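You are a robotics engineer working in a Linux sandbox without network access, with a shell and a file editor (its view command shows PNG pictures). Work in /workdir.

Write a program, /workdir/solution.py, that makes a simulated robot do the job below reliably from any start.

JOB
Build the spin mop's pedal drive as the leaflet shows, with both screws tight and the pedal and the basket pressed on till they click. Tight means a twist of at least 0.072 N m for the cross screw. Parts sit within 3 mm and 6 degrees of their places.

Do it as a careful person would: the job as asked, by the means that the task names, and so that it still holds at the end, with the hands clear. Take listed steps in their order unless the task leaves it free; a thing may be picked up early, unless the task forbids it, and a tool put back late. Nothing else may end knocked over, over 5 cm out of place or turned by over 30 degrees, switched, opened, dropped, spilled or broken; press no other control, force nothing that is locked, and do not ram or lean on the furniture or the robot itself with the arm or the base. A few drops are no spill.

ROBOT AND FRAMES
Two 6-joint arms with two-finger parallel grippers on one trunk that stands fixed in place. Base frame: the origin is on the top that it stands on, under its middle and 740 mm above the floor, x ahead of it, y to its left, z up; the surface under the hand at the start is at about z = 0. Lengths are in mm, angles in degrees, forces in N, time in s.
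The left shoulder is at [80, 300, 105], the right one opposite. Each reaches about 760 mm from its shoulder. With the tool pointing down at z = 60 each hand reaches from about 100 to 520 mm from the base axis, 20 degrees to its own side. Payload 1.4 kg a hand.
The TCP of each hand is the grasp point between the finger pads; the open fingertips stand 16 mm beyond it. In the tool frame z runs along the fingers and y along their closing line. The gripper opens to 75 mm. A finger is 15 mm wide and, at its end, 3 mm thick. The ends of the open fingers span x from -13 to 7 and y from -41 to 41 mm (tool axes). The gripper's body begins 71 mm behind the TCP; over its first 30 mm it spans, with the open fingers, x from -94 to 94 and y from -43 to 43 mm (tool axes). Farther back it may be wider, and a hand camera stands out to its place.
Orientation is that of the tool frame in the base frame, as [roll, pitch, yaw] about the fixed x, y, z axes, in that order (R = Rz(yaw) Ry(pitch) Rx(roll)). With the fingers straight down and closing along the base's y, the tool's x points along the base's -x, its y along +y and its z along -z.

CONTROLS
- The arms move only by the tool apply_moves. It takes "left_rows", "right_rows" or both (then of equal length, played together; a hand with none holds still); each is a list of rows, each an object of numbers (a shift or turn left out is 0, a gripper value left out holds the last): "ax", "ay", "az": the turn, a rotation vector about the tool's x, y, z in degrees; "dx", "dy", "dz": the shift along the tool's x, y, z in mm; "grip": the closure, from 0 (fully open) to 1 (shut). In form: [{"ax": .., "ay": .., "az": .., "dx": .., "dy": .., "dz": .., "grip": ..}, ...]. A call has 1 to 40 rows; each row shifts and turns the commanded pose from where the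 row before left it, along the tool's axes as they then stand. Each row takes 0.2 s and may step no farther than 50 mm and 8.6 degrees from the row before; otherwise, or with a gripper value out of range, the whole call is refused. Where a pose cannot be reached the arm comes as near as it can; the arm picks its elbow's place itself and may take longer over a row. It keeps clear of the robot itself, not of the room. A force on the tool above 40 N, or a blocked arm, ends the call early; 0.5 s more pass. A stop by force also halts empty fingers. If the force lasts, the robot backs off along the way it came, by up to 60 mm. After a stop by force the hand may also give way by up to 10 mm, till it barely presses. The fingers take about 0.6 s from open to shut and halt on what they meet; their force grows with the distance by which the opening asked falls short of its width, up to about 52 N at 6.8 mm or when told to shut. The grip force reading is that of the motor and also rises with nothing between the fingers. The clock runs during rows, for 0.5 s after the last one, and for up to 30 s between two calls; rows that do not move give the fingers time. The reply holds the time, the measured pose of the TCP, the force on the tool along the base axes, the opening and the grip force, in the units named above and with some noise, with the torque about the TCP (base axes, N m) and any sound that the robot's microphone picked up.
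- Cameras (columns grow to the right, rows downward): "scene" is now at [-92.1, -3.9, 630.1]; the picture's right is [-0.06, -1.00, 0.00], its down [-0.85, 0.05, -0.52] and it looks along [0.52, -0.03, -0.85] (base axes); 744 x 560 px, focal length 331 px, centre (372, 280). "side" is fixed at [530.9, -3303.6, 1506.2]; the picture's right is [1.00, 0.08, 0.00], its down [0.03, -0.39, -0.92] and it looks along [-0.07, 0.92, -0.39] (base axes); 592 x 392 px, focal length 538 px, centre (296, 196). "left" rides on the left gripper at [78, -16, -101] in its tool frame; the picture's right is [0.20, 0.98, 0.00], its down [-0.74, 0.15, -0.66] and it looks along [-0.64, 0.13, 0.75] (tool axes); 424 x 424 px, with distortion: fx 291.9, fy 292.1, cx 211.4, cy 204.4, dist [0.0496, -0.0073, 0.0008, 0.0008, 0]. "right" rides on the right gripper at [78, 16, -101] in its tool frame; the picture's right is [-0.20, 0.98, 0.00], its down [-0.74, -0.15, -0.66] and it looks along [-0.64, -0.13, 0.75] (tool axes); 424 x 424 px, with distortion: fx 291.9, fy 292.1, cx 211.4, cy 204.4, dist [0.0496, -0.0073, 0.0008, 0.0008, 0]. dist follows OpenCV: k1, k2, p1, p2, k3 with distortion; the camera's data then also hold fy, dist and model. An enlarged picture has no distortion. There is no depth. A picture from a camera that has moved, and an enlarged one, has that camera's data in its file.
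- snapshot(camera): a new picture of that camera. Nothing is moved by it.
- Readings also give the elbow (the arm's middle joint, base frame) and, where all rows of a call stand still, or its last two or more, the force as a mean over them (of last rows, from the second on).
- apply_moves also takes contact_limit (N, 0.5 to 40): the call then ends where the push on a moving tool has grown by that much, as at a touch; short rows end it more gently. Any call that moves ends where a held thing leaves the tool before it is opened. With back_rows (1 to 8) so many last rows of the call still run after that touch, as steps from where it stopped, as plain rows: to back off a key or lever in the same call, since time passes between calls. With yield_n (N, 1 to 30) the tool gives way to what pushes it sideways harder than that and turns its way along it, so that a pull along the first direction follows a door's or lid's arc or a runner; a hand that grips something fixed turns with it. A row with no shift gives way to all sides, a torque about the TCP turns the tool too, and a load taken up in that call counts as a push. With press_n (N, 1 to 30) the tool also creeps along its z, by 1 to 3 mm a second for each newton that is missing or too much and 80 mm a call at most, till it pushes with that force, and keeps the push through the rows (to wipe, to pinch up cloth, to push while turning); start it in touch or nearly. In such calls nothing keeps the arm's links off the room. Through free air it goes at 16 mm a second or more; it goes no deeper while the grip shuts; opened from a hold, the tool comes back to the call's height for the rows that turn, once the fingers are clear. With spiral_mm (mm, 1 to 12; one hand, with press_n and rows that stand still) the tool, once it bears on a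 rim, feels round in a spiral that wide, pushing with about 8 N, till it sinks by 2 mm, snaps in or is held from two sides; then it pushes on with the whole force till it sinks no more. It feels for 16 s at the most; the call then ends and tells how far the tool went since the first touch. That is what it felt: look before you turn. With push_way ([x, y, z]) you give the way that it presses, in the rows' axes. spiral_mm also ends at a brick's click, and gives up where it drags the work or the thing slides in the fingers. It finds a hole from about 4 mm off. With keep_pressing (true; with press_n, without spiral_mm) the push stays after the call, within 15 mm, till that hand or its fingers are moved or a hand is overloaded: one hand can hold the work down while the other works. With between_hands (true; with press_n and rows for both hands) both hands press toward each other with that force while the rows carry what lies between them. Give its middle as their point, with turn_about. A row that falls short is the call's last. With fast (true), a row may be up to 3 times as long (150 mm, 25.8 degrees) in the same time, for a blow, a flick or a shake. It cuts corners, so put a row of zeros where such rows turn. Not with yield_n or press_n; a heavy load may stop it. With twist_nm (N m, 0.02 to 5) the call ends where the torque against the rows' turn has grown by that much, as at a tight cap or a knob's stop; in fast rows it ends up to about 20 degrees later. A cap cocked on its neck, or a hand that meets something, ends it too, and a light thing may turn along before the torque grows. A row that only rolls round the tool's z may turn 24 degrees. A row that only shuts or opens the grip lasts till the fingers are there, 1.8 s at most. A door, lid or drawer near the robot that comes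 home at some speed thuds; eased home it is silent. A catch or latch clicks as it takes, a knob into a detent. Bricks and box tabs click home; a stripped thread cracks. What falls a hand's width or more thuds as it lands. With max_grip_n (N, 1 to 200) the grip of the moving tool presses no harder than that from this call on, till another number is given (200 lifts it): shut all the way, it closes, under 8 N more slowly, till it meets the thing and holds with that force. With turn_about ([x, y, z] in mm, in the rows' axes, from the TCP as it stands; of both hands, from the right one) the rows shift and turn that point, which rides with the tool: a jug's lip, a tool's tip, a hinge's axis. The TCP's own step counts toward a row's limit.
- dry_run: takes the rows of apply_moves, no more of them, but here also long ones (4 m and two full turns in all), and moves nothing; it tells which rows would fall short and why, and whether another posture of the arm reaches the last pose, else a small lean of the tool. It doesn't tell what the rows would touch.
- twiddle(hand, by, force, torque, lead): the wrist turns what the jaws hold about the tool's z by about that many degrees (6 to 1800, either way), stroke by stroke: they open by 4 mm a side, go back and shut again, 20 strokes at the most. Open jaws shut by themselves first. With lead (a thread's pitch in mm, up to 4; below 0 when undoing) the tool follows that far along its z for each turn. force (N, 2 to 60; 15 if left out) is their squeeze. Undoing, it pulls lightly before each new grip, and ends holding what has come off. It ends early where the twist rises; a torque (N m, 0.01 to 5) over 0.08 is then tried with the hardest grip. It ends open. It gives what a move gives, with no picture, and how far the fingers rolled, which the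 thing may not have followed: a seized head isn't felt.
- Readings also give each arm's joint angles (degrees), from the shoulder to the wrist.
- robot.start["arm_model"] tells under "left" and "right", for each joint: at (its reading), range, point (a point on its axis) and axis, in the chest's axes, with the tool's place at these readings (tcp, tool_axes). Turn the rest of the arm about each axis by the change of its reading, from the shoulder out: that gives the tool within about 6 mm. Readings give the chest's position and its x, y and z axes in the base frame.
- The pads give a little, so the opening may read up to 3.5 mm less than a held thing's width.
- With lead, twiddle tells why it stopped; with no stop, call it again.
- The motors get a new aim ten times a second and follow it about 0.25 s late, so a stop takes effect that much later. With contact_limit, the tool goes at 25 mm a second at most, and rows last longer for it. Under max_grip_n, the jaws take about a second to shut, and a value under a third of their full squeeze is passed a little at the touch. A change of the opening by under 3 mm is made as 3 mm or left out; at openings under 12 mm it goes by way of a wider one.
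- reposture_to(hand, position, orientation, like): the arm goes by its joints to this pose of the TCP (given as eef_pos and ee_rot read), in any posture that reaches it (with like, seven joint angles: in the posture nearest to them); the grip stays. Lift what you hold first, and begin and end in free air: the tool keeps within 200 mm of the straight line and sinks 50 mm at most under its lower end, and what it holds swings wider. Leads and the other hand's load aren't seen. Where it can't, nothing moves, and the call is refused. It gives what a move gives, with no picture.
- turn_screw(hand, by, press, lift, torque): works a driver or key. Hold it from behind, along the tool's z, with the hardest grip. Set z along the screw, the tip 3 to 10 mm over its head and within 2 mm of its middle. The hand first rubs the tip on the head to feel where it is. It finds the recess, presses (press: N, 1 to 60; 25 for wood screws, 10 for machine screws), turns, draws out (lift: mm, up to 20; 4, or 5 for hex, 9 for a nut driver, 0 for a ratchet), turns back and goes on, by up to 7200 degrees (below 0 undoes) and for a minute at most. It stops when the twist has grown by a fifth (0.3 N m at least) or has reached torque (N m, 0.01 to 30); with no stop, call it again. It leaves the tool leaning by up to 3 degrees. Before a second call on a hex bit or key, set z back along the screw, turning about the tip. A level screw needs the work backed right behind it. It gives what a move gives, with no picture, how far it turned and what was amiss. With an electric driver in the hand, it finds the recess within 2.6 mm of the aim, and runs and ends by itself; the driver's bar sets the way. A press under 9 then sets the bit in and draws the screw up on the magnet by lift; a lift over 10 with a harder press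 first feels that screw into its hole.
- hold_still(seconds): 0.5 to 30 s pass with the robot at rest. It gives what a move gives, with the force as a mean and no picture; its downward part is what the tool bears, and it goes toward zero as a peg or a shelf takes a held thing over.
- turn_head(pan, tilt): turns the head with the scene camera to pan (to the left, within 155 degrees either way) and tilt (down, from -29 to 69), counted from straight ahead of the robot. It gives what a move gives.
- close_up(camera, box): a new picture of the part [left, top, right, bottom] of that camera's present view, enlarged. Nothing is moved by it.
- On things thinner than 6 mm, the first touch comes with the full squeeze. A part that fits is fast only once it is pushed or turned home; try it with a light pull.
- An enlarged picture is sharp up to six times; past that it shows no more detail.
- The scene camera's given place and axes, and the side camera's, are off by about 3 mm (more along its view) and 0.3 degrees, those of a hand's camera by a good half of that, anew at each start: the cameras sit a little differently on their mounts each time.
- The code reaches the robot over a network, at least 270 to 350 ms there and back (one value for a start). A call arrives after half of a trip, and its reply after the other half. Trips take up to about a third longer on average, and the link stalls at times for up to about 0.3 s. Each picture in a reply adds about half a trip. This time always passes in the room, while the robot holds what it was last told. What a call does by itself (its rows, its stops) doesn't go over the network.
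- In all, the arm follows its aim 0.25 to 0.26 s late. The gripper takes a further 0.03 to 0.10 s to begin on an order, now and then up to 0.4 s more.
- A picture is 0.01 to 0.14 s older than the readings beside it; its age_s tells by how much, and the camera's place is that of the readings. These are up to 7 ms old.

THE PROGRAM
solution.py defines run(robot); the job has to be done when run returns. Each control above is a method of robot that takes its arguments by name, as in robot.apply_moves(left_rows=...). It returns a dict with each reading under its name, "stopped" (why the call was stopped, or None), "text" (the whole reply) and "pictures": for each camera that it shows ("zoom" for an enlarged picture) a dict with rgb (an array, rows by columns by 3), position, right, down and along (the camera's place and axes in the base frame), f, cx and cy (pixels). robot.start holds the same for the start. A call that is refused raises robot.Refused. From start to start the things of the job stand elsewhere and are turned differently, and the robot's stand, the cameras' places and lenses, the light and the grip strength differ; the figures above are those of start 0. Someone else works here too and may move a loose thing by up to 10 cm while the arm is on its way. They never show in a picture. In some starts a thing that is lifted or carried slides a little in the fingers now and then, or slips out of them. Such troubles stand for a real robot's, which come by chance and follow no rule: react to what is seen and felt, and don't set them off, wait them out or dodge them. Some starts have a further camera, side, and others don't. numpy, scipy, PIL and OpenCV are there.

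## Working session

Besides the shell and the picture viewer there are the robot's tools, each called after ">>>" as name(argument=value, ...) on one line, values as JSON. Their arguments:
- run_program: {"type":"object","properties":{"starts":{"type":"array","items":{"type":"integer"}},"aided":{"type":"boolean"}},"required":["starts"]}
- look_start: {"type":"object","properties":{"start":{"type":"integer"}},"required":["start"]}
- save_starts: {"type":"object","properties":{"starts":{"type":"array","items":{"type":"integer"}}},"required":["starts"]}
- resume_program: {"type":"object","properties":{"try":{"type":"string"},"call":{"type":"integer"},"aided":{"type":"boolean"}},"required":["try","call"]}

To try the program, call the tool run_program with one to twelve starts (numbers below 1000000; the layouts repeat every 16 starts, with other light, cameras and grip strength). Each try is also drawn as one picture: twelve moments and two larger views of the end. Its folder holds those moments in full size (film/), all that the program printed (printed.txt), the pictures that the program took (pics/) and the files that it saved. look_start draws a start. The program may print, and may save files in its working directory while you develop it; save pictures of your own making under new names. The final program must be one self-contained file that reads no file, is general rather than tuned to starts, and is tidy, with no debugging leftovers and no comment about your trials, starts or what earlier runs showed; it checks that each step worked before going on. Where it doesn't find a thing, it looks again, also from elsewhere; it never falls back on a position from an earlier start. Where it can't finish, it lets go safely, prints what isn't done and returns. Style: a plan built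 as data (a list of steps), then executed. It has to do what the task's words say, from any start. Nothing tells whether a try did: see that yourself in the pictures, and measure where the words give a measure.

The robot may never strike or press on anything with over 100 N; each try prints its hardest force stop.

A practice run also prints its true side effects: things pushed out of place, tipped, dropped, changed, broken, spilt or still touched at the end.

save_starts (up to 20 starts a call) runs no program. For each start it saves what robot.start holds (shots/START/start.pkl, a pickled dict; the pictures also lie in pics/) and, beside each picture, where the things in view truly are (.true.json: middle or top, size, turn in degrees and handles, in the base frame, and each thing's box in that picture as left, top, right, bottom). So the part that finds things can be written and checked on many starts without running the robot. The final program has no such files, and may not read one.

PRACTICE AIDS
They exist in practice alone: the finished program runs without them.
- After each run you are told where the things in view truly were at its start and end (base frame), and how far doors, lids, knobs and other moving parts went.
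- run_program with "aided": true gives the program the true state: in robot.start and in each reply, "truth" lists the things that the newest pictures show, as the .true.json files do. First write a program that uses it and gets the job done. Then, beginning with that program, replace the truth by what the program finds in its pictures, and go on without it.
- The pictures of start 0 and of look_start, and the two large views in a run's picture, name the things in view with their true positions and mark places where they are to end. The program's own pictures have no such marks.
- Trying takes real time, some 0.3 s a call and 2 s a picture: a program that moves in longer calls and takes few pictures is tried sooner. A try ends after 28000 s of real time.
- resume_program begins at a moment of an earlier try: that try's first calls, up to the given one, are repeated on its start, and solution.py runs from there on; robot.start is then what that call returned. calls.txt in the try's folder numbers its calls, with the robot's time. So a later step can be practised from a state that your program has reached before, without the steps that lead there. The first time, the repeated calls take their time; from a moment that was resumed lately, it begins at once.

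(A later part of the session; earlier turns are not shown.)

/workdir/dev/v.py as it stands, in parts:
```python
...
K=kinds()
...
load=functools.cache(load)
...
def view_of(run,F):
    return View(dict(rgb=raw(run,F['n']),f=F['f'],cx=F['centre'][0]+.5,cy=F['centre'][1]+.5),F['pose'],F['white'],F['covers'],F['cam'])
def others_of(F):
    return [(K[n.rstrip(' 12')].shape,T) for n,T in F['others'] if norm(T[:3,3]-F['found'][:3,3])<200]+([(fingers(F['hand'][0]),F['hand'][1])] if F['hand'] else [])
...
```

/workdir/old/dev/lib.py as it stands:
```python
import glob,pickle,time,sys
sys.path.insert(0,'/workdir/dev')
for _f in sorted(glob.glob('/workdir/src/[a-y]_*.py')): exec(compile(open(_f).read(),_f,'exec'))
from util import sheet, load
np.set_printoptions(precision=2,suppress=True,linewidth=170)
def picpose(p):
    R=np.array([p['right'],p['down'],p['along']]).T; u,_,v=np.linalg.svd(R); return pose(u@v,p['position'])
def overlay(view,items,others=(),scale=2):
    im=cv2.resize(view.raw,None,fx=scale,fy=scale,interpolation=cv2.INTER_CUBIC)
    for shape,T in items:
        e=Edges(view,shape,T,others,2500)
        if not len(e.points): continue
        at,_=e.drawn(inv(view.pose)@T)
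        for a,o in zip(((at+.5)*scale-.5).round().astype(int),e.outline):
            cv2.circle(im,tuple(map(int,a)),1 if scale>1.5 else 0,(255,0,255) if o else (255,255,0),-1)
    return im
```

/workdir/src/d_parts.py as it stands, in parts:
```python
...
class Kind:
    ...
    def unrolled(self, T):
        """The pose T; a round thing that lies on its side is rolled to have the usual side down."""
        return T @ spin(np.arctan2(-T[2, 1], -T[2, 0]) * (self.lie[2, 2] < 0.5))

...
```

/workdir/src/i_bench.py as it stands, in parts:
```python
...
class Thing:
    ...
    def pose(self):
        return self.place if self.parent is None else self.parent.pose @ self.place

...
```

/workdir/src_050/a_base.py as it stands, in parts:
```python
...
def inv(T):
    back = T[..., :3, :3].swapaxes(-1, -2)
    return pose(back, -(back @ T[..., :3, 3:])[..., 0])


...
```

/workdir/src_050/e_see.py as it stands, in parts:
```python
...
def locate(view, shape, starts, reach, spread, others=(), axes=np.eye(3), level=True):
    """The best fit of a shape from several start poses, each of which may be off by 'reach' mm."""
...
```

```bash
cd /workdir && cat src/i_bench.py && cat dev/t93.py
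```

```text
# ---------------------------------------------------------------- knowing where things are

@dataclass(eq=False)
class Thing:
    """'place' is its pose on the table, or in its parent (a thing or a hand) while it rides on that; None while it is not known.
    'home' is where it was first picked up, and 'tried' lists the holds that were tried on it since it was last laid down.
    'met' tells whether it was ever seen, 'wound' how far it has been screwed in, and 'fast' whether it was heard or felt to go home."""
    name: str
    kind: Kind
    place: np.ndarray = None
    parent: object = None
    spot: int = None
    home: np.ndarray = None
    met: bool = False
    wound: float = 0.0
    fast: bool = False
    tried: list = field(default_factory=list)

    @property
    def root(self):
        """The thing that bears it, or it itself."""
        return self.parent.root if isinstance(self.parent, Thing) else self

    @property
    def pose(self):
        return self.place if self.parent is None else self.parent.pose @ self.place

    @property
    def middle(self):
        return carry(self.pose, self.kind.shape.centre)

    @property
    def askew(self):
        """Whether it has toppled, or leans or lies on something by mishap."""
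        off = to_twist(inv(self.kind.resting(self.pose)) @ self.pose)
        return not self.parent and (norm(off[3:]) > radians(6) or norm(off[:3]) > 9)

    def turned(self, axis, most, step=2.0):
        """Its pose, and those turned about an axis through its middle by up to 'most' degrees either way."""
        angles = radians(np.arange(0, most + 0.1, step))
        turns = pose(Rotation.from_rotvec(np.outer(np.r_[angles, -angles[1:]], axis)).as_matrix())
        return pose(at=self.middle) @ turns @ pose(at=-self.middle) @ self.pose

    def put(self, place, parent=None):
        self.place, self.parent, self.spot = place, parent, None


def peaks(image, most, floor):
    """The rows and columns of an image's highest local maxima."""
    found = np.argwhere((image == cv2.dilate(image, np.ones((9, 9), np.uint8))) & (image > floor))
    return found[np.argsort(-image[tuple(found.T)])][:most]


def paint(mask, view, points):
    """Fills the outline that the points have in the view."""
    ahead = carry(inv(view.pose), points)
    ahead = ahead[ahead[:, 2] > 10]
    if len(ahead) > 2:
        cv2.fillConvexPoly(mask, cv2.convexHull(view.pixel(ahead).clip(-2e4, 2e4).round().astype(np.int32)), 1)


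def inside_of(found, shape):
    """The mask of what a fitted shape covers in its view."""
    mask = np.zeros(found.view.raw.shape[:2], np.uint8)
    paint(mask, found.view, carry(found.pose, shape.corners))
    return mask


class Bench:
    """The robot's arms and cameras, and what they have found out about the things on the table.
    A fit needs the merit GOOD to bear out a thing where it is expected, and SURE to find it elsewhere."""
    GOOD, SURE = 0.6, 0.72

    def __init__(self, robot):
        self.robot, self.model, self.clutter = robot, Calibration(robot.start), Clutter()
        self.arms = {hand: Arm(robot, hand, self.model) for hand in SIDES}
        self.lenses = {name: View(robot.start["pictures"][name], np.eye(4)) for name in ("scene", *SIDES)}
        table = kinds()
        self.things = {name: Thing(name, table[name.rstrip(" 12")]) for name in (
            "leaflet", "housing", "cover", "basket", "white gear", "yellow gear", "spindle", "bar", "pedal", "screwdriver",
            "block", "rest", "spring", "screw 1", "screw 2")}
        self.things["spring"].put(shift(z=SPRING_ON_REST), self.things["rest"])

    def known(self, *but):
        return [thing for thing in self.things.values() if thing.place is not None and thing.root.place is not None and thing not in but]

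    def other(self, arm):
        return next(other for other in self.arms.values() if other is not arm)

    def obstacles(self, arm, *but, planned=True):
        """What is in the way of an arm, with the other arm where it is planned to be or where it now is."""
        other = self.other(arm)
        frames = self.model.frames(other.hand, other.q[None] if not planned else FOLDED[None] if other.station is None else other.station)
        centres, radii = arm_balls(frames)
        balls = gripper_balls(other.hand, other.width)[-21:]
        centres = np.concatenate([centres, carry(frames[-1], np.r_[balls[:, :3], [[-8, 0, -10], [-30, 0, -45]]])], 1)
        placed = [(thing.kind.blocks, thing.pose) for thing in self.known(arm.load, *but)] + [(KEEP_OUT, np.eye(4))]
        return Obstacles(placed, (np.concatenate(centres), np.tile(np.r_[radii, balls[:, 3], 45, 55], len(centres))), self.clutter)

    # ------------------------------------------------------------ taking pictures

    def camera(self, name):
        arm = self.arms.get(name)
        return self.model.camera(name, arm.q, arm.slack) if arm else self.model.camera(name)

    def viewed(self, name, picture):
        where = self.camera(name)
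        clouds = [cloud for hand, arm in self.arms.items() if hand != name for cloud in arm_outlines(arm.frames, hand, arm.width)]
        clouds += [solid.corners for solid in MAST]
        return View(picture, where, self.lenses[name].white, [carry(inv(where), cloud) for cloud in clouds], name)

    def zoomed(self, name, corner, size):
        box = np.r_[corner, corner + size].round(2).tolist()
        return self.robot.close_up(camera=name, box=box)["pictures"]["zoom"]

    def picture(self, name, centre=None, radius=None):
        """A view of a ball around this centre, as near as the camera has it, or all that the camera sees."""
        lens = self.lenses[name]
        size, middle = lens.size.astype(float), lens.size / 2
        if centre is not None:
            lens.pose = self.camera(name)
            middle, reach = lens.ball(centre, radius)
            size *= np.clip(2 * reach / size.min(), 1 / 6, 1)
        return self.viewed(name, self.zoomed(name, np.clip(middle - size / 2, 0, lens.size - size), size))

    def overview(self):
        """The scene camera's whole view, at twice the size."""
        half = self.lenses["scene"].size / 2
        tiles = [[self.zoomed("scene", half * [i, j], half) for i in (0, 1)] for j in (0, 1)]
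        return self.viewed("scene", dict(tiles[0][0], rgb=np.vstack([np.hstack([t["rgb"] for t in row]) for row in tiles])))

    def hiding(self, view, thing, at):
        """The shapes that may stand between the camera and a thing near this point."""
        eye, others = view.pose[:3, 3], []
        way = unit(at - eye)
        for other in self.known(thing):
            along = (other.middle - eye) @ way
            aside = norm(other.middle - eye - along * way)
            if aside < other.kind.shape.radius + thing.kind.shape.radius and along < norm(at - eye) + 100:
                others.append((other.kind.shape, other.pose))
        arm = self.arms.get(view.camera)
        return others + ([(fingers(arm.width), arm.pose)] if arm else [])

    # ------------------------------------------------------------ looking at things whose place is roughly known

    def fitted(self, view, thing, starts, reach, spread):
        """The best fit of a thing near these poses. The spring's coil may be rolled any way, which its pose leaves out."""
        shape, level = thing.kind.shape, not isinstance(thing.parent, Arm)
        others = self.hiding(view, thing, carry(starts[0], shape.centre))
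        axes = thing.parent.pose[:3, :3] if thing.parent else np.eye(3)
        fits = [locate(view, shape, starts, reach, spread, others, axes, level)]
        fits += [locate(view, shape, fits[0].pose @ some, 7, spread, others, axes, level) for some in thing.kind.likenesses]
        found = max(fits, key=lambda f: f.merit + 0.01 * (f is fits[0]))
        return found.unrolled(starts[0][:3, 2]) if thing.name == "spring" else found

    def best_twin(self, thing, found):
        """The best of the fits that are whole teeth apart."""
        kind, others = thing.kind, self.hiding(found.view, thing, carry(found.pose, thing.kind.shape.centre))
        twins = [fit(found.view, kind.shape, found.pose @ spin(k * kind.period / kind.twins), doubt(0.3, 0.5), 0, others)
                 for k in range(1, kind.twins)]
        return max([found] + twins, key=lambda f: f.edges)

    def note(self, thing, found):
        """Takes in a fit of a thing that rests on the table."""
        frame = levelled(found.pose @ inv(thing.kind.lie))
        if thing.spot is None or np.abs(to_twist(inv(self.model.spot(thing.spot)) @ frame) * [1, 1, 0, 0, 0, 50]).max() > self.error(found.view.camera):
            thing.spot = self.model.new_spot(frame, 20)
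        covariance = found.covariance(thing.kind.shape)
        arm = self.arms.get(found.view.camera)
        q, slack = (arm.q, arm.slack) if arm else (np.zeros(6), np.zeros(6))
        thing.place = self.model.add(Sighting(found.view.camera, q, slack, found.local, covariance, thing.spot, thing.kind.lie))
        thing.met, found.view.pose = True, self.camera(found.view.camera)
        for other in self.known(thing):
            if other.spot is not None:
                other.place = self.model.spot(other.spot) @ other.kind.lie

    def error(self, camera):
        """How far off, in mm, a thing may seem to this camera, by how well it is calibrated."""
        postures = len({tuple(s.q.round(1)) for s in self.model.sightings if s.camera == camera})
        return 5 if camera == "scene" else (45, 22, 14, 10, 7)[min(postures, 4)]

    def is_level(self, thing, found):
        """Whether a fit has the thing lying on the table, for all that the camera can tell."""
        off, error = to_twist(inv(thing.kind.resting(found.pose)) @ found.pose), self.error(found.view.camera)
        return off @ np.linalg.solve(found.covariance(thing.kind.shape) + np.diag(doubt(error / 3, error / 6) ** 2), off) < 30

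    def sight(self, camera, thing, reach=8, view=None):
        """Looks at a thing where it should rest on the table. Tells whether it is there."""
        view = view or self.picture(camera, thing.middle, thing.kind.shape.radius + reach + 4)
        if thing.askew:
            return self.sight_askew(view, thing, thing.turned(thing.pose[:3, 2], 8, 4), reach, self.GOOD)
        spread = doubt(max(2, reach / 3), [0.12 * reach + 0.5] * 2 + [3])
        fits = [self.fitted(view, thing, thing.turned(UP, 0.25 * reach), reach, spread)]
        if fits[0].merit < 0.8:
            fits += [self.fitted(view, thing, [fits[0].pose], 2, spread), self.fitted(view, thing, thing.turned(UP, 12, 3), reach + 10, spread)]
        best = max(fits, key=lambda f: f.merit)
        if best.merit > self.GOOD and not self.is_level(thing, best):
            fits += [self.fitted(view, thing, [thing.kind.resting(best.pose), thing.pose], reach, doubt([4, 4, 0.3], [0.1, 0.1, 3]))]
        found = max(fits, key=lambda f: (f.merit + 0.04 * (f is fits[0])) * self.is_level(thing, f))
        moved = norm(carry(found.pose, thing.kind.shape.centre) - thing.middle) > reach + 4
        there = found.merit > max(self.GOOD, moved * self.SURE) and self.is_level(thing, found)
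        if there and found.share > 0.2:
            self.note(thing, found)
        fallen = thing.home is not None and best.merit > 0.8
        return there or fallen and self.sight_askew(view, thing, [best.pose], 2, 0.8)

    def sight_askew(self, view, thing, starts, reach, least):
        """Looks at a thing that may lie anyhow. Tells whether it is there."""
        found = self.fitted(view, thing, starts, reach, doubt(10, 8))
        found = self.fitted(view, thing, found.pose @ spin(radians([0, -5, 5, -10, 10])), 2, doubt(3, 4))
        if found.merit > least and found.share > 0.3:
            thing.put(thing.kind.unrolled(self.best_twin(thing, found).pose))
        return found.merit > least and found.share > 0.3

    def sight_rider(self, view, thing, starts, reach, spread):
        """Looks at a thing that is held or lies on another one, and takes over its pose there. Tells whether it is there."""
        found = self.fitted(view, thing, starts, reach, spread)
        if found.merit > self.GOOD:
            starts = [*starts, *(starts[0] @ some[0] for some in thing.kind.likenesses)]
            shape, start = thing.kind.shape, min(starts, key=lambda T: norm(to_twist(inv(T) @ found.pose) * [1, 1, 1, 50, 50, 50]))
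            prior = np.linalg.inv(stiffness_of(shape, start, spread, thing.parent.pose[:3, :3]))
            step = prior @ np.linalg.solve(prior + found.covariance(shape), to_twist(inv(start) @ found.pose))
            thing.place, thing.met = inv(thing.parent.pose) @ start @ from_twist(step), True
        return found.merit > self.GOOD

    def find_mount(self, arm):
        """Finds where the hand's camera sits, from how it sees the fingers."""
        view = self.picture(arm.hand, arm.pose[:3, 3], arm.width / 2 + 22)
        found = locate(view, fingers(arm.width), [arm.pose], 6, doubt(3, 0.1), level=False)
        if found.outline > 0.3:
            eye = inv(found.local)[:3, 3]
            self.model.add_mount(arm.hand, eye + FINGERS_SEEM_NEARER * unit(eye))

    # ------------------------------------------------------------ searching

    def silhouettes(self, view, *but):
        mask = np.zeros(view.raw.shape[:2], np.uint8)
        for thing in self.known(*but):
            for block in thing.kind.blocks[:1 if thing.name == "leaflet" else None]:
                paint(mask, view, carry(thing.pose, block.corners))
        return cv2.dilate(mask, np.ones((2 * int(view.f / 130) + 1,) * 2, np.uint8))

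    def find_leaflet(self, view):
        """Finds the leaflet by its three rows of four teal drawings, and then by its outline. Tells whether it was found."""
        lines = norm(np.dstack(slopes(blurred(view.rgb[..., 1], 1.0))), axis=2) > 0.04 * view.rgb[..., 1] + view.grain
        drawn = np.minimum(*(blurred(mask.astype(np.float32), view.f / 70) for mask in (view.tinted("teal") > 0.25, lines)))
        inside = [(x, 0, z) for x in (-150, -50, 50, 150) for z in (48, 135, 210)]
        outside = [(x, 0, z) for x in (-150, -50, 50, 150) for z in (0, 275)] + [(x, 0, z) for x in (-225, 225) for z in (48, 135, 210)]
        x, y = (grid.ravel() for grid in np.mgrid[200:900:16, -700:700:16])
        yaws = np.arctan2(y, x) + np.arange(-1.6, 1.6, 0.1)[:, None] - pi / 2

        def scored(yaw):
            column, row = view.project(carry(flat(x, y, yaw) @ CARD, inside + outside)).clip(0, view.size - 1).astype(int).T
            return np.sqrt(drawn[row[:12], column[:12]]).mean(0) - drawn[row[12:], column[12:]].mean(0)

        leaflet, scores = self.things["leaflet"], np.array([scored(yaw) for yaw in yaws])
        for _ in range(20):
            i, j = np.unravel_index(np.argmax(scores), scores.shape)
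            starts = flat(x[j], y[j], yaws[i, j] + radians([0, -3, 3, -6, 6]))
            found = self.fitted(view, leaflet, starts, 15, doubt([9, 9, 1], [0.3, 0.3, 3]))
            if found.merit > 0.55 and found.share > 0.4:
                leaflet.put(levelled(found.pose))
                return True
            scores[(np.hypot(x - x[j], y - y[j]) < 40) & (np.abs(yaws - yaws[i, j]) < 0.25)] = -1
        return False

    def table_top(self, view, grid, pixels):
        """Which points of a level grid the view shows on the table: within the hull of the grey ground before the wall."""
        seen = view.shows(pixels) & (cv2.transform(grid, inv(self.things["leaflet"].pose)[1:2]) < 100)
        grey = cv2.erode((seen & (sample(view.strange, pixels) == 0)).astype(np.uint8), np.ones((5, 5)))
        _, labels, stats, _ = cv2.connectedComponentsWithStats(grey)
        hull, areas = np.zeros_like(grey), stats[:, cv2.CC_STAT_AREA] * (np.arange(len(stats)) > 0)
        if areas.any():
            cv2.fillConvexPoly(hull, cv2.convexHull(cv2.findNonZero((areas > 0.2 * areas.max())[labels].astype(np.uint8))), 1)
        return seen & (hull > 0)

    def candidates(self, view, thing, *beneath):
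        """Places where the view shows a patch of about the thing's colour and size, on the table or on the things 'beneath'."""
        shape = thing.kind.shape
        cell = max(1.5, shape.radius / 12)
        grid = np.stack(np.broadcast_arrays(*np.ogrid[-120:900:cell, -800:800:cell], carry(thing.kind.lie, shape.centre)[2]), -1, dtype=np.float32)
        pixels = view.pixel(cv2.transform(grid, inv(view.pose)[:3])).astype(np.float32)
        usable = self.table_top(view, grid, pixels) & (sample(self.silhouettes(view, thing, *beneath), pixels) == 0)
        patch = sample(view.tinted(shape.colour) if shape.colour else view.speckle, pixels)
        if thing.name == "basket":
            patch = np.maximum(patch - 0.35, sample(view.speckle, pixels))
        width = shape.radius / cell
        crowd = blurred(patch if shape.colour else np.maximum(patch, sample(view.strange, pixels)), 1.1 * width)
        lumps = blurred(patch * usable, 0.4 * width) - (0.8 if shape.colour else 1.5) * crowd
        return [grid[i, j] for i, j in peaks(lumps * usable, 6, 0.03)]

    def stands_out(self, found, thing):
        """How much more the fitted outline of a metal thing is marked inside than the free ground around it."""
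        view, inside = found.view, inside_of(found, thing.kind.shape)
        apart = cv2.distanceTransform(1 - inside, cv2.DIST_L2, 3) * found.local[2, 3] / view.f
        around = (apart > 2.5) & (apart < 6) & (self.silhouettes(view, thing) == 0)
        marks = norm(np.dstack(slopes(blurred(view.rgb, 1.0))), axis=2) / (view.rgb.mean(2) + 0.1) > 0.04 + 2 * view.grain
        return marks[inside > 0].mean() - 3 * np.r_[(marks | (view.strange > 0))[around], True].mean()

    def search(self, view, thing):
        """Looks for a thing all over the view, and at the likely places closely. Tells whether it was found."""
        kind, metal = thing.kind, thing.kind.shape.colour is None
        turns = spin(np.linspace(0, kind.period, 25 if metal else int(kind.period / radians(5)) + 1, endpoint=False))
        centre = carry(kind.lie, max(kind.shape.solids or [kind.shape], key=lambda bulk: bulk.radius).centre) * [1, 1, 0]
        for point in self.candidates(view, thing):
            rough = self.fitted(view.around(point, 1.9 * kind.shape.radius), thing, shift(*point[:2]) @ turns @ pose(at=-centre) @ kind.lie,
                                0.4 * kind.shape.radius, doubt([4, 4, 1], [0.4, 0.4, 4]))
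            if rough.merit < (0.4 if metal else 0.55):
                continue
            middle = carry(rough.pose, kind.shape.centre)
            near = self.picture(view.camera, middle, 1.3 * kind.shape.radius + 10)
            starts = shift(*middle) @ (turns if metal else turns[:1]) @ shift(*-middle) @ rough.pose
            thing.put(rough.pose)
            found = self.fitted(near, thing, starts, 4, doubt([3, 3, 1.5], [0.6, 0.6, 4]))
            if found.share > 0.4 and found.merit > self.SURE and (not metal or found.merit + self.stands_out(found, thing) > 1.25):
                thing.put(found.pose)
                self.note(thing, self.best_twin(thing, found))
                return True
            thing.put(None)
        return False

    def search_askew(self, view, thing):
        """Looks for a coloured thing that has fallen on another one or has toppled."""
        kind, shape, period = thing.kind, thing.kind.shape, thing.kind.period / thing.kind.twins
        heading, lean, yaw = np.array([(heading, lean, yaw) for lean in radians(kind.leans) for heading in np.linspace(0, 2 * pi, 2 + int(lean / 0.06))[1:]
                                       for yaw in np.arange(0, period, min(period / 2, radians(12)))]).T
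        poses = pose(turn(2, heading) @ turn(0, lean) @ turn(2, yaw - heading) @ kind.lie[:3, :3]) @ pose(at=-shape.centre)
        heights = 10 - carry(poses, shape.corners)[..., 2:].min(1)
        unlike = [other for other in self.known() if other.kind.shape.colour != shape.colour and other.name != "leaflet"]
        for point in self.candidates(view, thing, *unlike)[:3]:
            near = self.picture(view.camera, point, 1.5 * shape.radius + 15)
            if self.sight_askew(near, thing, pose(at=near.on_level(near.project(point), heights)) @ poses, 0.4 * shape.radius, self.SURE):
                return

    def blemishes(self, view, host):
        """The pixels at which something unknown seems to lie on the flat top of a thing."""
        x, y, z = DECKS[host.name]
        pixels = view.project(carry(host.pose, np.stack(np.broadcast_arrays(*np.ogrid[-x:x + 1, -y:y + 1], z), -1)))
        lower = [other for other in self.known() if carry(other.pose, other.kind.shape.corners)[:, 2].max() < host.pose[2, 3] + z]
        bare = (1 - view.tinted(host.kind.shape.colour)) * (self.silhouettes(view, host, self.things["leaflet"], *lower) == 0)
        return [pixels[i, j] for i, j in peaks(blurred(sample(bare, pixels) * view.shows(pixels), 4), 4, 0.25)]

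    def search_on_things(self, view, thing):
        """Looks for a metal thing that lies or leans on another one."""
        kind, centred = thing.kind, pose(at=-thing.kind.shape.centre)
        leans = spin(-radians(kind.leans), int(thing.name != "spring"))
        poses = (spin(np.linspace(0, kind.period, 24, endpoint=False))[:, None] @ leans).reshape(-1, 4, 4) @ pose(kind.lie[:3, :3]) @ centred
        hosts = [host for host in self.known() if host.name in DECKS and not host.parent and view.is_near(host.middle)]
        for host, pixel in [(host, pixel) for host in hosts for pixel in self.blemishes(view, host)]:
            level = host.pose[2, 3] + DECKS[host.name][2] + carry(kind.lie, kind.shape.centre)[2] + 0.5
            point = view.on_level(pixel, level)
            near = self.picture(view.camera, point, 30)
            fits = [self.fitted(near, thing, some, 0.6 * kind.shape.radius, doubt([3, 3, 1.5], 6)) for some in np.split(pose(at=point) @ poses, 6)]
            found = max(fits, key=lambda f: f.merit * (f.share > 0.7))
            like_host = cv2.mean(near.tinted(host.kind.shape.colour), inside_of(found, kind.shape))[0]
            say('on', host.name, found.merit, found.share, like_host)
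            if found.merit > 0.65 and found.share > 0.7 and like_host < 0.58:
                middle = near.on_level(near.project(carry(found.pose, kind.shape.centre)), level)
                return thing.put(inv(host.pose) @ kind.unrolled(pose(found.pose[:3, :3], middle) @ centred), host)

    def has_gone(self, view, thing):
        """Whether the thing's place is in plain view, and it is not there."""
        shown = Edges(view, thing.kind.shape, thing.pose, self.hiding(view, thing, thing.middle)).share
        return view.is_near(thing.middle) and shown > 0.35 and not self.sight(view.camera, thing, 6)

    def survey(self, view):
        """Checks the loose things that the view should show, searches for the missing ones and maps the rest."""
        if self.things["leaflet"].place is None and not self.find_leaflet(view):
            return
        loose = [thing for thing in self.things.values() if not thing.parent and thing.name != "leaflet"]
        for thing in loose:
            if thing.place is not None and self.has_gone(view, thing):
                thing.put(None)
        for thing in loose:
            if thing.place is None and not self.search(view, thing) and thing.met:
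                (self.search_askew if thing.kind.shape.colour else self.search_on_things)(view, thing)
        self.clutter.update(view, view.strange, self.silhouettes(view))


from v import *
k=K['spring']; S=k.shape
def full(v,F,starts=None):
    o=others_of(F); st=F['starts'] if starts is None else starts
    fits=[locate(v,S,st,F['reach'],F['spread'],o,F['axes'],not F['held'])]
    fits+=[locate(v,S,fits[0].pose@s,7,F['spread'],o,F['axes'],not F['held']) for s in k.likenesses]
    return max(fits,key=lambda f:f.merit).unrolled(st[0][:3,2])
if __name__=='__main__':
  for run in sys.argv[1:]:
    L=load(run); print(run)
    for F in L['fits']:
        if F['name']=='spring' and F['cam']!='scene':
            t0=time.time(); f=full(view_of(run,F),F); H=F['hand'][1] if F['held'] else min([T for n,T in F['others'] if n in('housing','rest')],key=lambda T:norm(T[:2,3]-f.pose[:2,3]))
            d=lambda T:'%5.1f %5.1f %5.1f %3.0f'%(*(inv(H)@T)[:3,3],degrees(np.arcsin((inv(H)@T)[2,1])))
            print(F['n'],'H' if F['held'] else ' ','%.2f'%np.mean(F['merit'][:2]),d(F['found']),'-> %.2f/%.2f'%(f.outline,f.edges),d(f.pose),'%.1fs'%(time.time()-t0))
```

```bash
cd /workdir && cat src/c_shape.py | sed -n 60,148p && sed -n 120,230p src/d_parts.py
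```

```text
def tooth(root, tip, widths=(2.1, 1.8, 0.7)):
    """The outline of a tooth along +x, from its half widths at the root, the middle and the tip."""
    xs = [root - 0.6, (root + tip) / 2, tip]
    return np.array([[x, -w] for x, w in zip(xs, widths)] + [[x, w] for x, w in zip(xs[::-1], widths[::-1])])


def gear(teeth, z0, z1, phase=0.0):
    """A spur gear of module 2.5 with a tooth at the angle 'phase'."""
    root, tip = 1.25 * teeth - 2.85, 1.25 * teeth + 2.35
    outline = tooth(root, tip)
    return [cone(0, 0, root, root, z0, z1, 48)] + [
        Solid(outline, outline, z0, z1, frame=spin(phase + 2 * pi * k / teeth)) for k in range(teeth)]


def lathe(profile, section, bands=()):
    """The solids and the edges of a turned thing; 'bands' numbers the points of its profile at which the colour changes."""
    solids = [Solid(r0 * section, r1 * section, z0, z1, edged=False) for (z0, r0), (z1, r1) in zip(profile, profile[1:])]
    n, edges = len(section), []
    faces = [[-UP] * n] + [solid.normals for solid in solids] + [[UP] * n]
    rings = [np.c_[r * section, np.full(n, z)] for z, r in profile]
    for k, i in product(range(len(rings)), range(n)):
        edges.append((rings[k][i - 1], rings[k][i], faces[k][(i - 1) % n], faces[k + 1][(i - 1) % n], SHARP if k in bands else SMOOTH))
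        if k:
            edges.append((rings[k - 1][i], rings[k][i], faces[k][(i - 1) % n], faces[k][i], SMOOTH))
    return solids, edges


def hole(x, y, z, r, n=24):
    """The edges of a round opening in a top face."""
    p = np.c_[ring(x, y, r, n), np.full(n, z)]
    return [(p[i - 1], p[i], unit([x, y, z] - (p[i - 1] + p[i]) / 2), UP, OPENING) for i in range(n)]


class Shape:
    """A thing as a union of convex solids, with points spread along its edges; 'grain' is their spacing,
    and 'flaw' how far the solids may be from the real thing."""

    def __init__(self, solids, colour, grain, lines=(), flaw=None):
        self.solids, self.colour, self.grain, self.lines = solids, colour, grain, list(lines)
        self.flaw = flaw or (0.1 if colour else 0.3)
        self.corners = np.concatenate([s.corners for s in solids] + [line[:2] for line in lines])
        self.centre = (self.corners.min(0) + self.corners.max(0)) / 2
        self.radius = norm(self.corners - self.centre, axis=1).max()
        self.centres, self.radii = np.reshape([s.centre for s in solids], (-1, 3)), np.array([s.radius for s in solids])

    def spread(self, edges):
        rows = []
        for a, b, n1, n2, kind in edges:
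            n = max(1, round(norm(b - a) / self.grain))
            rows.append(np.c_[a + np.outer((np.arange(n) + 0.5) / n, b - a), np.tile(np.r_[unit(b - a), n1, n2, kind], (n, 1))])
        return np.concatenate(rows + [np.zeros((0, 13))])

    @cached_property
    def marks(self):
        """Of each edge point: its place, its tangent, the normals of its two faces and its kind."""
        rows = self.spread([edge for solid in self.solids for edge in solid.edges])
        n1, n2 = rows[:, 6:9], rows[:, 9:12]
        buried = np.zeros(len(rows), bool)
        for way, solid in product((n1 - 0.5 * n2, n2 - 0.5 * n1, n1 + n2), self.solids):
            buried |= solid.contains(rows[:, :3] + 0.05 * way)
        rows = np.r_[rows[~buried], self.spread(self.lines)]
        return rows[:, :3], rows[:, 3:6], rows[:, 6:9], rows[:, 9:12], rows[:, 12]

    def grazes(self, points, ways):
        """Whether the ray from each point along its way meets each of the balls that the shape lies in."""
        along = ways @ self.centres.T - (points * ways).sum(1)[:, None]
        apart = (points ** 2).sum(1)[:, None] - 2 * points @ self.centres.T + (self.centres ** 2).sum(1)
        return (apart - along ** 2 < self.radii ** 2) & (along > -self.radii)

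    def hides(self, points, ways):
        hidden, near = np.zeros(len(points), bool), self.grazes(points, ways)
        for k in np.flatnonzero(near.any(0)):
            rays = np.flatnonzero(near[:, k] & ~hidden)
            hidden[rays] = self.solids[k].hides(points[rays], ways[rays])
        return hidden


class Wire(Shape):
    """A round metal wire along a path; it has an outline on either side."""

    def __init__(self, path, radius, grain):
        super().__init__([], None, grain, [(a, b, side * radius * UP, UP, WIRE) for a, b in zip(path, path[1:]) for side in (1, -1)])
        self.centres, self.radii = np.concatenate(np.linspace(path[:-1], path[1:], 3, endpoint=False)).astype(np.float32), radius

    def hides(self, points, ways):
        return self.grazes(np.float32(points + 3 * ways), np.float32(ways)).any(1)




@dataclass(eq=False)
class Grasp:
    """Where a thing is pinched, in its own frame; how far below that the fingertips may go; its width there; the turns
    of the closing line from its y, the tilts about that line and the leans about its y; the force; the turns about its z through
    which it is to be swung at its goal; how much further than to that width the fingers may shut; and how ill it is liked. Angles are in degrees."""
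    centre: tuple
    depth: float
    width: float
    yaws: tuple
    tilts: tuple = (0, 8, -8, 16, -16, 24, -24, 32, -32, -40, -47)
    leans: tuple = (0,)
    force: float = 30
    swings: tuple = (0,)
    give: float = 3.6
    cost: float = 0.0

    @cached_property
    def poses(self):
        """The tool's poses in the thing's frame."""
        lean, yaw, tilt = radians(list(product(self.leans, self.yaws, self.tilts))).T
        depth = (self.depth - 5 * np.abs(sin(tilt))) / cos(tilt)
        return pose(turn(1, lean) @ turn(2, yaw) @ turn(1, tilt) @ DOWN, self.centre) @ shift(-PAD_X, 0, depth - TIP)


class LowGrasp(Grasp):
    """A lying screw, pinched by the very ends of the fingers. Its tilts are to the sides."""

    @cached_property
    def poses(self):
        lean, yaw, tilt = radians(list(product(self.leans, self.yaws, self.tilts))).T
        skew, slant = wrap(yaw, pi), np.clip((lean + SCREW_LYING) / 0.35, -1, 1)
        turned = turn(1, -SCREW_LYING) @ turn(2, skew) @ turn(0, tilt) @ turn(1, lean + SCREW_LYING) @ turn(2, yaw - skew) @ DOWN
        return pose(turned, self.centre) @ shift(slant * cos(yaw - skew) - 1.5, 0, 3.2 - 0.3 * np.abs(slant) - 6 * np.abs(tilt) - TIP)


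@dataclass
class Kind:
    """A thing's shape, the turn after which it looks the same, the rough solids that the hands keep clear of,
    its grasps (all but the first only serve to move it about the table), how it lies on the table, into how many
    turns that look nearly alike its period falls, how costly a hold may be before it is rather laid down on the way,
    by how many degrees it may lean after a fall, and groups of other poses in which it would look much the same."""
    shape: Shape
    period: float
    blocks: list
    grasps: list = ()
    lie: np.ndarray = field(default_factory=lambda: np.eye(4))
    twins: int = 1
    patience: float = 9.0
    leans: tuple = (0, 18, 38)
    likenesses: tuple = ()

    def resting(self, T):
        """The pose near T in which it lies on the table."""
        return levelled(T @ inv(self.lie)) @ self.lie

    def unrolled(self, T):
        """The pose T; a round thing that lies on its side is rolled to have the usual side down."""
        return T @ spin(np.arctan2(-T[2, 1], -T[2, 0]) * (self.lie[2, 2] < 0.5))

    @cached_property
    def hull(self):
        """Points all over the rough solids."""
        return np.concatenate([np.r_[s.corners, (s.corners + np.roll(s.corners, 1, 0)) / 2] for s in self.blocks])

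    @cached_property
    def footprint(self):
        """Points all over the ground that it takes as it lies."""
        corners = carry(self.lie, self.hull)
        grid = np.mgrid[-120:121:12.0, -120:121:12.0, 0:1].reshape(3, -1).T
        under = carry(inv(self.lie), grid)
        below = np.any([solid.hides(under, np.tile(self.lie[2, :3], (len(under), 1))) for solid in self.blocks], axis=0)
        return np.r_[under[below], self.hull[cv2.convexHull(corners[:, :2].astype(np.float32), returnPoints=False)[:, 0]]]


def kinds():
    housing, cover, rest, block = housing_shape(), cover_shape(), rest_shape(), block_shape()
    handle = Grasp((0, 0, 163), 11.5, 32.2, EITHER_WAY, leans=(-85.6,), force=200)
    head = LowGrasp((0, 0, 15.5), 0, 9.2, EITHER_WAY, (0,), (-38, -42, -46, -54, -63, -72, -80), force=45)
    askew = replace(head, yaws=(0, 25, -25, 180, 205, 155), tilts=(0, 10, -10), leans=tuple(range(-120, -39, 10)))
    shank = replace(askew, centre=(0, 0, 7), tilts=(0, 6, -6), give=7.5, cost=5)
    knob = Grasp((-4, 2, 30.5), 4.2, 15, EITHER_WAY, force=40)
    return {
        "housing": Kind(housing, 2 * pi, housing.solids[:11] + [post(6, 35.1, *at) for at in POSTS]
                        + [post(2.7, 31.5, x, AXLE_Y) for x in PINS.values()],
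                        [Grasp((PINS["yellow gear"], AXLE_Y, 21), 7, 5.4, ANY_WAY, force=52)]),
        "cover": Kind(cover, 2 * pi, cover.solids[:2] + [post(14, 37, PINS["spindle"], AXLE_Y)],
                      [replace(knob, tilts=knob.tilts[:7]), knob, Grasp((PINS["spindle"], AXLE_Y, 32), 5.7, 28, ANY_WAY, force=52)]),
        "basket": Kind(basket_shape(), pi / 2, [cone(0, 0, 50, 65, 0, 62, 8, edged=False)],
                       [Grasp((0, 0, 18), 6, 15.4, EITHER_WAY + ACROSS, (-8, -14, -20, -26), force=52)]),
        "white gear": Kind(white_shape(), pi / 14, [post(37.4, 20), post(8.1, 29)], [Grasp((0, 0, 25), 3.8, 16.2, ANY_WAY)]),
        "yellow gear": Kind(yellow_shape(), pi, [post(29.9, 10), post(14.9, 21.1), post(8.1, 29)],
                            [Grasp((0, 0, 25.5), 3.4, 16.2, ANY_WAY)], twins=11),
        "spindle": Kind(spindle_shape(), pi / 2, [post(17.3, 10), post(6.4, 64)], [Grasp((0, 0, 39), 8, 12.8, ANY_WAY)],
                        twins=3, leans=(0, 25, 80, 103)),
        "bar": Kind(bar_shape(), 2 * pi, [slab(-8.5, 8.2, -57, 57, 9.6), post(5, 18.3, *PEG)], [Grasp((-0.13, -15, 7), 2.7, 16.7, ACROSS)],
                    likenesses=([shift(y=BAR_PITCH)], [shift(y=-BAR_PITCH)])),
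        "pedal": Kind(pedal_shape(), pi, [slab(-25, 25, -16, 16, 16)],
                      [Grasp((0, 0, 11.5), 7.5, 31.8, EITHER_WAY, force=52), Grasp((0, 0, 11.5), 7.5, 50, ACROSS)]),
        "rest": Kind(rest, pi, rest.solids),
        "block": Kind(block, pi, block.solids),
        "screwdriver": Kind(driver_shape(), 2 * pi, [slab(-15, 15, -17, 17, 205, 102), slab(-3, 3, -5, 5, 102)],
                            [replace(handle, yaws=(0,), swings=(52, 26, 0, -26, -52)), handle], shift(-102, 0, 3) @ spin(radians(85.6), 1), leans=(0, 12)),
        "spring": Kind(spring_shape(), pi, [slab(-6, 6, -14.5, 14.5, 6, -6)],
                       [Grasp((0, 0, 0), 2.6, 11.7, ACROSS, force=15), Grasp((0, 0, 1.5), 3.5, 29, EITHER_WAY, force=8)],
                       shift(z=5.85), patience=40, leans=(0, 15, -15), likenesses=np.split(spin(radians(np.arange(0, 360, 20)), 1), 3)),
        "screw": Kind(screw_shape(), 2 * pi, [post(4.6, SCREW_LENGTH)], [head, askew, shank], shift(z=3.6) @ spin(SCREW_LYING, 1) @ shift(z=-9)),
        "leaflet": Kind(leaflet_shape(), 2 * pi, [Solid(rect(-215, 215, -99, 97), rect(-215, 215, 38, 97), 0, 270, edged=False),
                                                  slab(-2000, 2000, 105, 500, 2000)]),
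    }
```

```bash
cd /workdir && ls runs | tail -40 && cat dev/v.py | head -60 && grep -n "def spring_shape" -A12 src/d_parts.py
```

```text
048_start42
048_start43
048_start46
048_start47
049_start48
049_start50
049_start51
049_start52
049_start53
049_start57
049_start58
049_start59
049_start60
049_start61
049_start62
049_start63
050_start0
050_start1
050_start10
050_start11
050_start2
050_start3
050_start4
050_start5
050_start6
050_start7
050_start8
050_start9
051_start0
051_start1
051_start10
051_start11
051_start12
051_start13
051_start14
051_start2
051_start3
051_start5
051_start7
051_start8
"""v.py run n1 n2 ... : pictures with the last fit drawn (prefix r = raw)"""
from lib import *
from PIL import Image
K=kinds()
import functools
load=functools.cache(load)
def raw(run,n): return cv2.imdecode(load(run)['pics'][n],1) if 'pics' in load(run) else np.array(Image.open(f'/workdir/runs/{run}/pics/{mapped(run,n)}').convert('RGB'))
def mapped(run,n):
    cs=[int(l.split()[0]) for l in open(f'/workdir/runs/{run}/calls.txt') if 'close_up' in l]
    return sorted(f.split('/')[-1] for f in glob.glob(f'/workdir/runs/{run}/pics/*zoom.png'))[cs.index(n)]
def view_of(run,F):
    return View(dict(rgb=raw(run,F['n']),f=F['f'],cx=F['centre'][0]+.5,cy=F['centre'][1]+.5),F['pose'],F['white'],F['covers'],F['cam'])
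def others_of(F):
    return [(K[n.rstrip(' 12')].shape,T) for n,T in F['others'] if norm(T[:3,3]-F['found'][:3,3])<200]+([(fingers(F['hand'][0]),F['hand'][1])] if F['hand'] else [])
if __name__=='__main__':
    run=sys.argv[1]; L=load(run); ims=[]; args=sys.argv[2:]
    for a in args:
        n=min(L['pics'],key=lambda m:abs(m-int(a.lstrip('r'))-.1)); Fs={F['name']:F for F in L['fits'] if F['n']==n}
        if a[0]=='r' or not Fs: im=raw(run,n)
        else:
            for k,F in enumerate(Fs.values()):
                v=view_of(run,F)
                if k: v.raw=im
                im=overlay(v,[(K[F['name'].rstrip(' 12')].shape,F['found'])],others_of(F),1)
        ims.append(im if im.shape[1]<500 else cv2.resize(im,(563,424),interpolation=cv2.INTER_AREA)[:,70:494])
    sheet(ims,'a.png',min(3,len(ims)) if len(ims)!=4 else 2,1,args)
42:def spring_shape():
43-    t = np.linspace(-3.5, 3.5, 99)
44-    along = np.interp(t, [-3.5, -2.89, 2.89, 3.5], [-13.6, -13.2, 13.2, 13.6])
45-    return Wire(np.c_[5 * sin(2 * pi * t), along, 5 * cos(2 * pi * t)], 0.775, 0.3)
46-
47-
48-def rest_shape():
49-    return Shape([box(-16, 16, -22, 22, 0, 5.5), box(6.45, 9.75, -20.2, 20.2, 5.5, 8.7), box(-9.75, -6.45, -20.2, 20.2, 5.5, 8.7)],
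50-                 "wood", 1.0)
51-
52-
53-def yellow_shape():
54-    return Shape(gear(22, 0, 10) + gear(10, 10, 21.1) + [cone(0, 0, 8.1, 8.1, 21.1, 29, 32)], "yellow", 1.0, hole(0, 0, 29, 4.25))
```

```bash
cd /workdir/dev && cat > t94.py <<'E'
from v import *
k=K['spring']; S=k.shape
def full(v,F,starts=None):
    o=others_of(F); st=F['starts'] if starts is None else starts
    fits=[locate(v,S,st,F['reach'],F['spread'],o,F['axes'],not F['held'])]
    out=[]
    for again in range(3):
        best=max(fits,key=lambda f:f.merit)
        if again and best.merit>0.8: break
        fits+=[locate(v,S,best.pose@s,7,F['spread'],o,F['axes'],not F['held']) for s in k.likenesses]
        out.append(max(fits,key=lambda f:f.merit).unrolled(st[0][:3,2]))
    return out
if __name__=='__main__':
  for run in sys.argv[1:]:
    L=load(run); print(run)
    for F in L['fits']:
        if F['name']=='spring':
            t0=time.time(); fs=full(view_of(run,F),F); f=fs[-1]
            near=[T for n,T in F['others'] if n in('housing','rest')]
            H=F['hand'][1] if F['held'] else min(near,key=lambda T:norm(T[:2,3]-f.pose[:2,3])) if near else np.eye(4)
            d=lambda T:'%5.1f %5.1f %5.1f %3.0f'%(*(inv(H)@T)[:3,3],degrees(np.arcsin((inv(H)@T)[2,1])))
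            print(F['n'],F['cam'][0],'H' if F['held'] else ' ','%.2f'%np.mean(F['merit'][:2]),d(F['found']),'->',' '.join('%.2f'%g.merit for g in fs),d(f.pose),'%.1fs'%(time.time()-t0))
E
(OMP_NUM_THREADS=1 timeout 280 python t94.py 049_start48 049_start50 049_start51 049_start52 049_start53 049_start57 > /tmp/a.txt &
OMP_NUM_THREADS=1 timeout 280 python t94.py 049_start58 049_start59 049_start60 049_start61 049_start62 049_start63 > /tmp/b.txt; wait); paste /tmp/a.txt /tmp/b.txt | expand -t 75
```

```text
049_start48                                                                049_start58
217 l H 0.72   1.3   0.3  14.7  -8 -> 0.82   1.9   0.0  12.8  -9 0.6s      200 l H 0.68  -0.6   0.5  16.0 -15 -> 0.77 0.78 0.78   0.9   0.2  13.7 -16 1.7s
220 l H 0.70   1.5   0.2  14.3  -8 -> 0.88   2.2  -0.0  12.6  -8 0.6s      203 l H 0.65  -0.2   0.5  15.4 -15 -> 0.90   1.2   0.2  13.1 -16 0.7s
236 l   0.54 -50.9  24.6   6.7  -2 -> 0.89 -51.5  28.8   9.7  -0 0.9s      217 l H 0.45  -2.4   1.0  18.3 -16 -> 0.55 0.55 0.55  -2.3   1.0  14.3 -16 1.8s
241 l   0.76 -51.1  28.3   8.8  -0 -> 0.89 -51.9  29.1  10.2   0 0.7s      218 l H 0.53  -3.2   1.1  19.4 -16 -> 0.62 0.62 0.63  -1.3   0.5  14.6 -15 1.7s
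049_start50                                                                236 l   0.40 -52.2  25.9   8.2  -1 -> 0.53 0.54 0.55 -51.6  24.6   9.1  -2 1.9s
213 l H 0.64   1.4   0.4  15.7 -24 -> 0.88   1.9   0.3  14.4 -24 0.6s      241 l   0.42 -43.7  24.6  11.7  -4 -> 0.51 0.56 0.60 -40.9  25.0   8.2   9 1.5s
216 l H 0.69   1.2   0.5  16.0 -24 -> 0.89   1.9   0.3  14.3 -24 0.6s      246 l   0.52 -51.6  28.5   6.4   2 -> 0.52 0.54 0.56 -50.6  29.0   8.4   8 1.8s
228 l H 0.69   0.8   0.6  16.5 -21 -> 0.85   2.3   0.2  13.9 -22 0.7s      251 l   0.58 -51.0  28.1   4.0   0 -> 0.57 0.60 0.63 -50.3  31.7   5.9   5 2.0s
254 l   0.68 -53.1  28.6   8.3  -0 -> 0.84 -53.0  27.7   9.9  -0 0.7s      256 l   0.38 -47.8  32.4   8.9   4 -> 0.43 0.43 0.43 -56.3  31.4  12.0   2 1.7s
049_start51                                                                261 l   0.44 -49.8  31.1   7.3   2 -> 0.58 0.64 0.64 -50.0  32.2   5.2   6 1.7s
192 l H 0.71  -0.4   0.4  15.9 -16 -> 0.87   1.3   0.1  13.5 -16 0.6s      268 r   0.41 -52.9  29.6  11.8   1 -> 0.49 0.49 0.50 -51.9  32.8  11.4   2 1.9s
195 l H 0.70   0.0   0.3  15.3 -16 -> 0.91   1.1   0.1  13.5 -16 0.7s      
214 l   0.56 -53.4  27.2   9.5  -1 -> 0.92 -53.2  29.3   9.7  -0 0.7s      
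219 l   0.57 -52.0  33.2   7.0  -3 -> 0.80 0.80 0.80 -53.3  29.3  10.2  -0 1.6s                                                                       
224 l   0.51 -52.8  25.3   8.1   2 -> 0.85 -53.4  29.6   9.5  -0 0.7s      
229 l   0.53 -54.3  28.2   2.3   2 -> 0.83 -53.4  30.4   9.1   0 0.6s      
234 l   0.64 -54.2  30.1  10.6  -0 -> 0.86 -53.0  29.6   9.9  -0 0.6s      
049_start52                                                                
196 r H 0.78  -1.7  -0.5  13.5   1 -> 0.90  -1.1  -0.5  12.5   1 0.6s      
199 r H 0.81  -1.7  -0.5  13.7   1 -> 0.93  -1.0  -0.4  12.5   1 0.7s      
212 r H 0.75  -1.8  -0.5  13.6   1 -> 0.90  -1.0  -0.4  12.4   1 0.6s      
220 r H 0.76  -1.7  -0.5  13.3   1 -> 0.84  -1.1  -0.4  12.4   1 0.5s      
230 r H 0.68  -1.7  -0.5  13.1   1 -> 0.74 0.75 0.76  -1.0  -0.4  12.2   1 1.7s                                                                       
249 r   0.79 -49.5  28.2   8.7  -0 -> 0.87 -50.3  28.2   9.3  -1 0.6s      
049_start53                                                                
179 r H 0.46   2.0   0.3  11.6 -33 -> 0.88   0.4  -0.2  14.8 -32 0.5s      
180 r H 0.57   2.1   0.5  11.2 -33 -> 0.90   0.3  -0.1  14.9 -32 0.6s      
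183 r H 0.50   1.6   0.3  12.3 -33 -> 0.87   0.4  -0.2  14.8 -32 0.6s      
184 r H 0.72  -0.3  -0.6  16.4 -32 -> 0.89   0.8  -0.2  14.5 -32 0.5s      
209 r   0.68 -53.2  30.3   9.1  -0 -> 0.89 -53.5  28.2  10.4   0 0.5s      
049_start57                                                                
231 l H 0.69   0.4   0.6  16.7 -15 -> 0.87   1.7   0.3  14.3 -16 0.6s      
234 l H 0.75   0.3   0.6  16.7 -15 -> 0.87   1.7   0.3  14.3 -16 0.7s      
248 l   0.51 -52.7  29.0  11.3  -0 -> 0.92 -52.7  29.5   9.9  -0 0.7s      
253 l   0.70 -52.2  26.8   7.8  -1 -> 0.91 -52.6  29.8  10.4  -0 0.6s      
Traceback (most recent call last):
  File "/workdir/dev/t94.py", line 18, in <module>
    t0=time.time(); fs=full(view_of(run,F),F); f=fs[-1]
                            ~~~~~~~^^^^^^^
  File "/workdir/dev/v.py", line 12, in view_of
    return View(dict(rgb=raw(run,F['n']),f=F['f'],cx=F['centre'][0]+.5,cy=F['centre'][1]+.5),F['pose'],F['white'],F['covers'],F['cam'])
                         ~~~^^^^^^^^^^^^
  File "/workdir/dev/v.py", line 7, in raw
    def raw(run,n): return cv2.imdecode(load(run)['pics'][n],1) if 'pics' in load(run) else np.array(Image.open(f'/workdir/runs/{run}/pics/{mapped(run,n)}').convert('RGB'))
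                                        ~~~~~~~~~~~~~~~~~^^^
KeyError: -1
```

```bash
cd /workdir/dev && python v.py 049_start58 r217 r236 r241 r246 r251 r261 && grep -n -i "trouble\|ALL DONE\|seated" ../runs/049_start58/printed.txt | head -20
```

```text
(no output)
```

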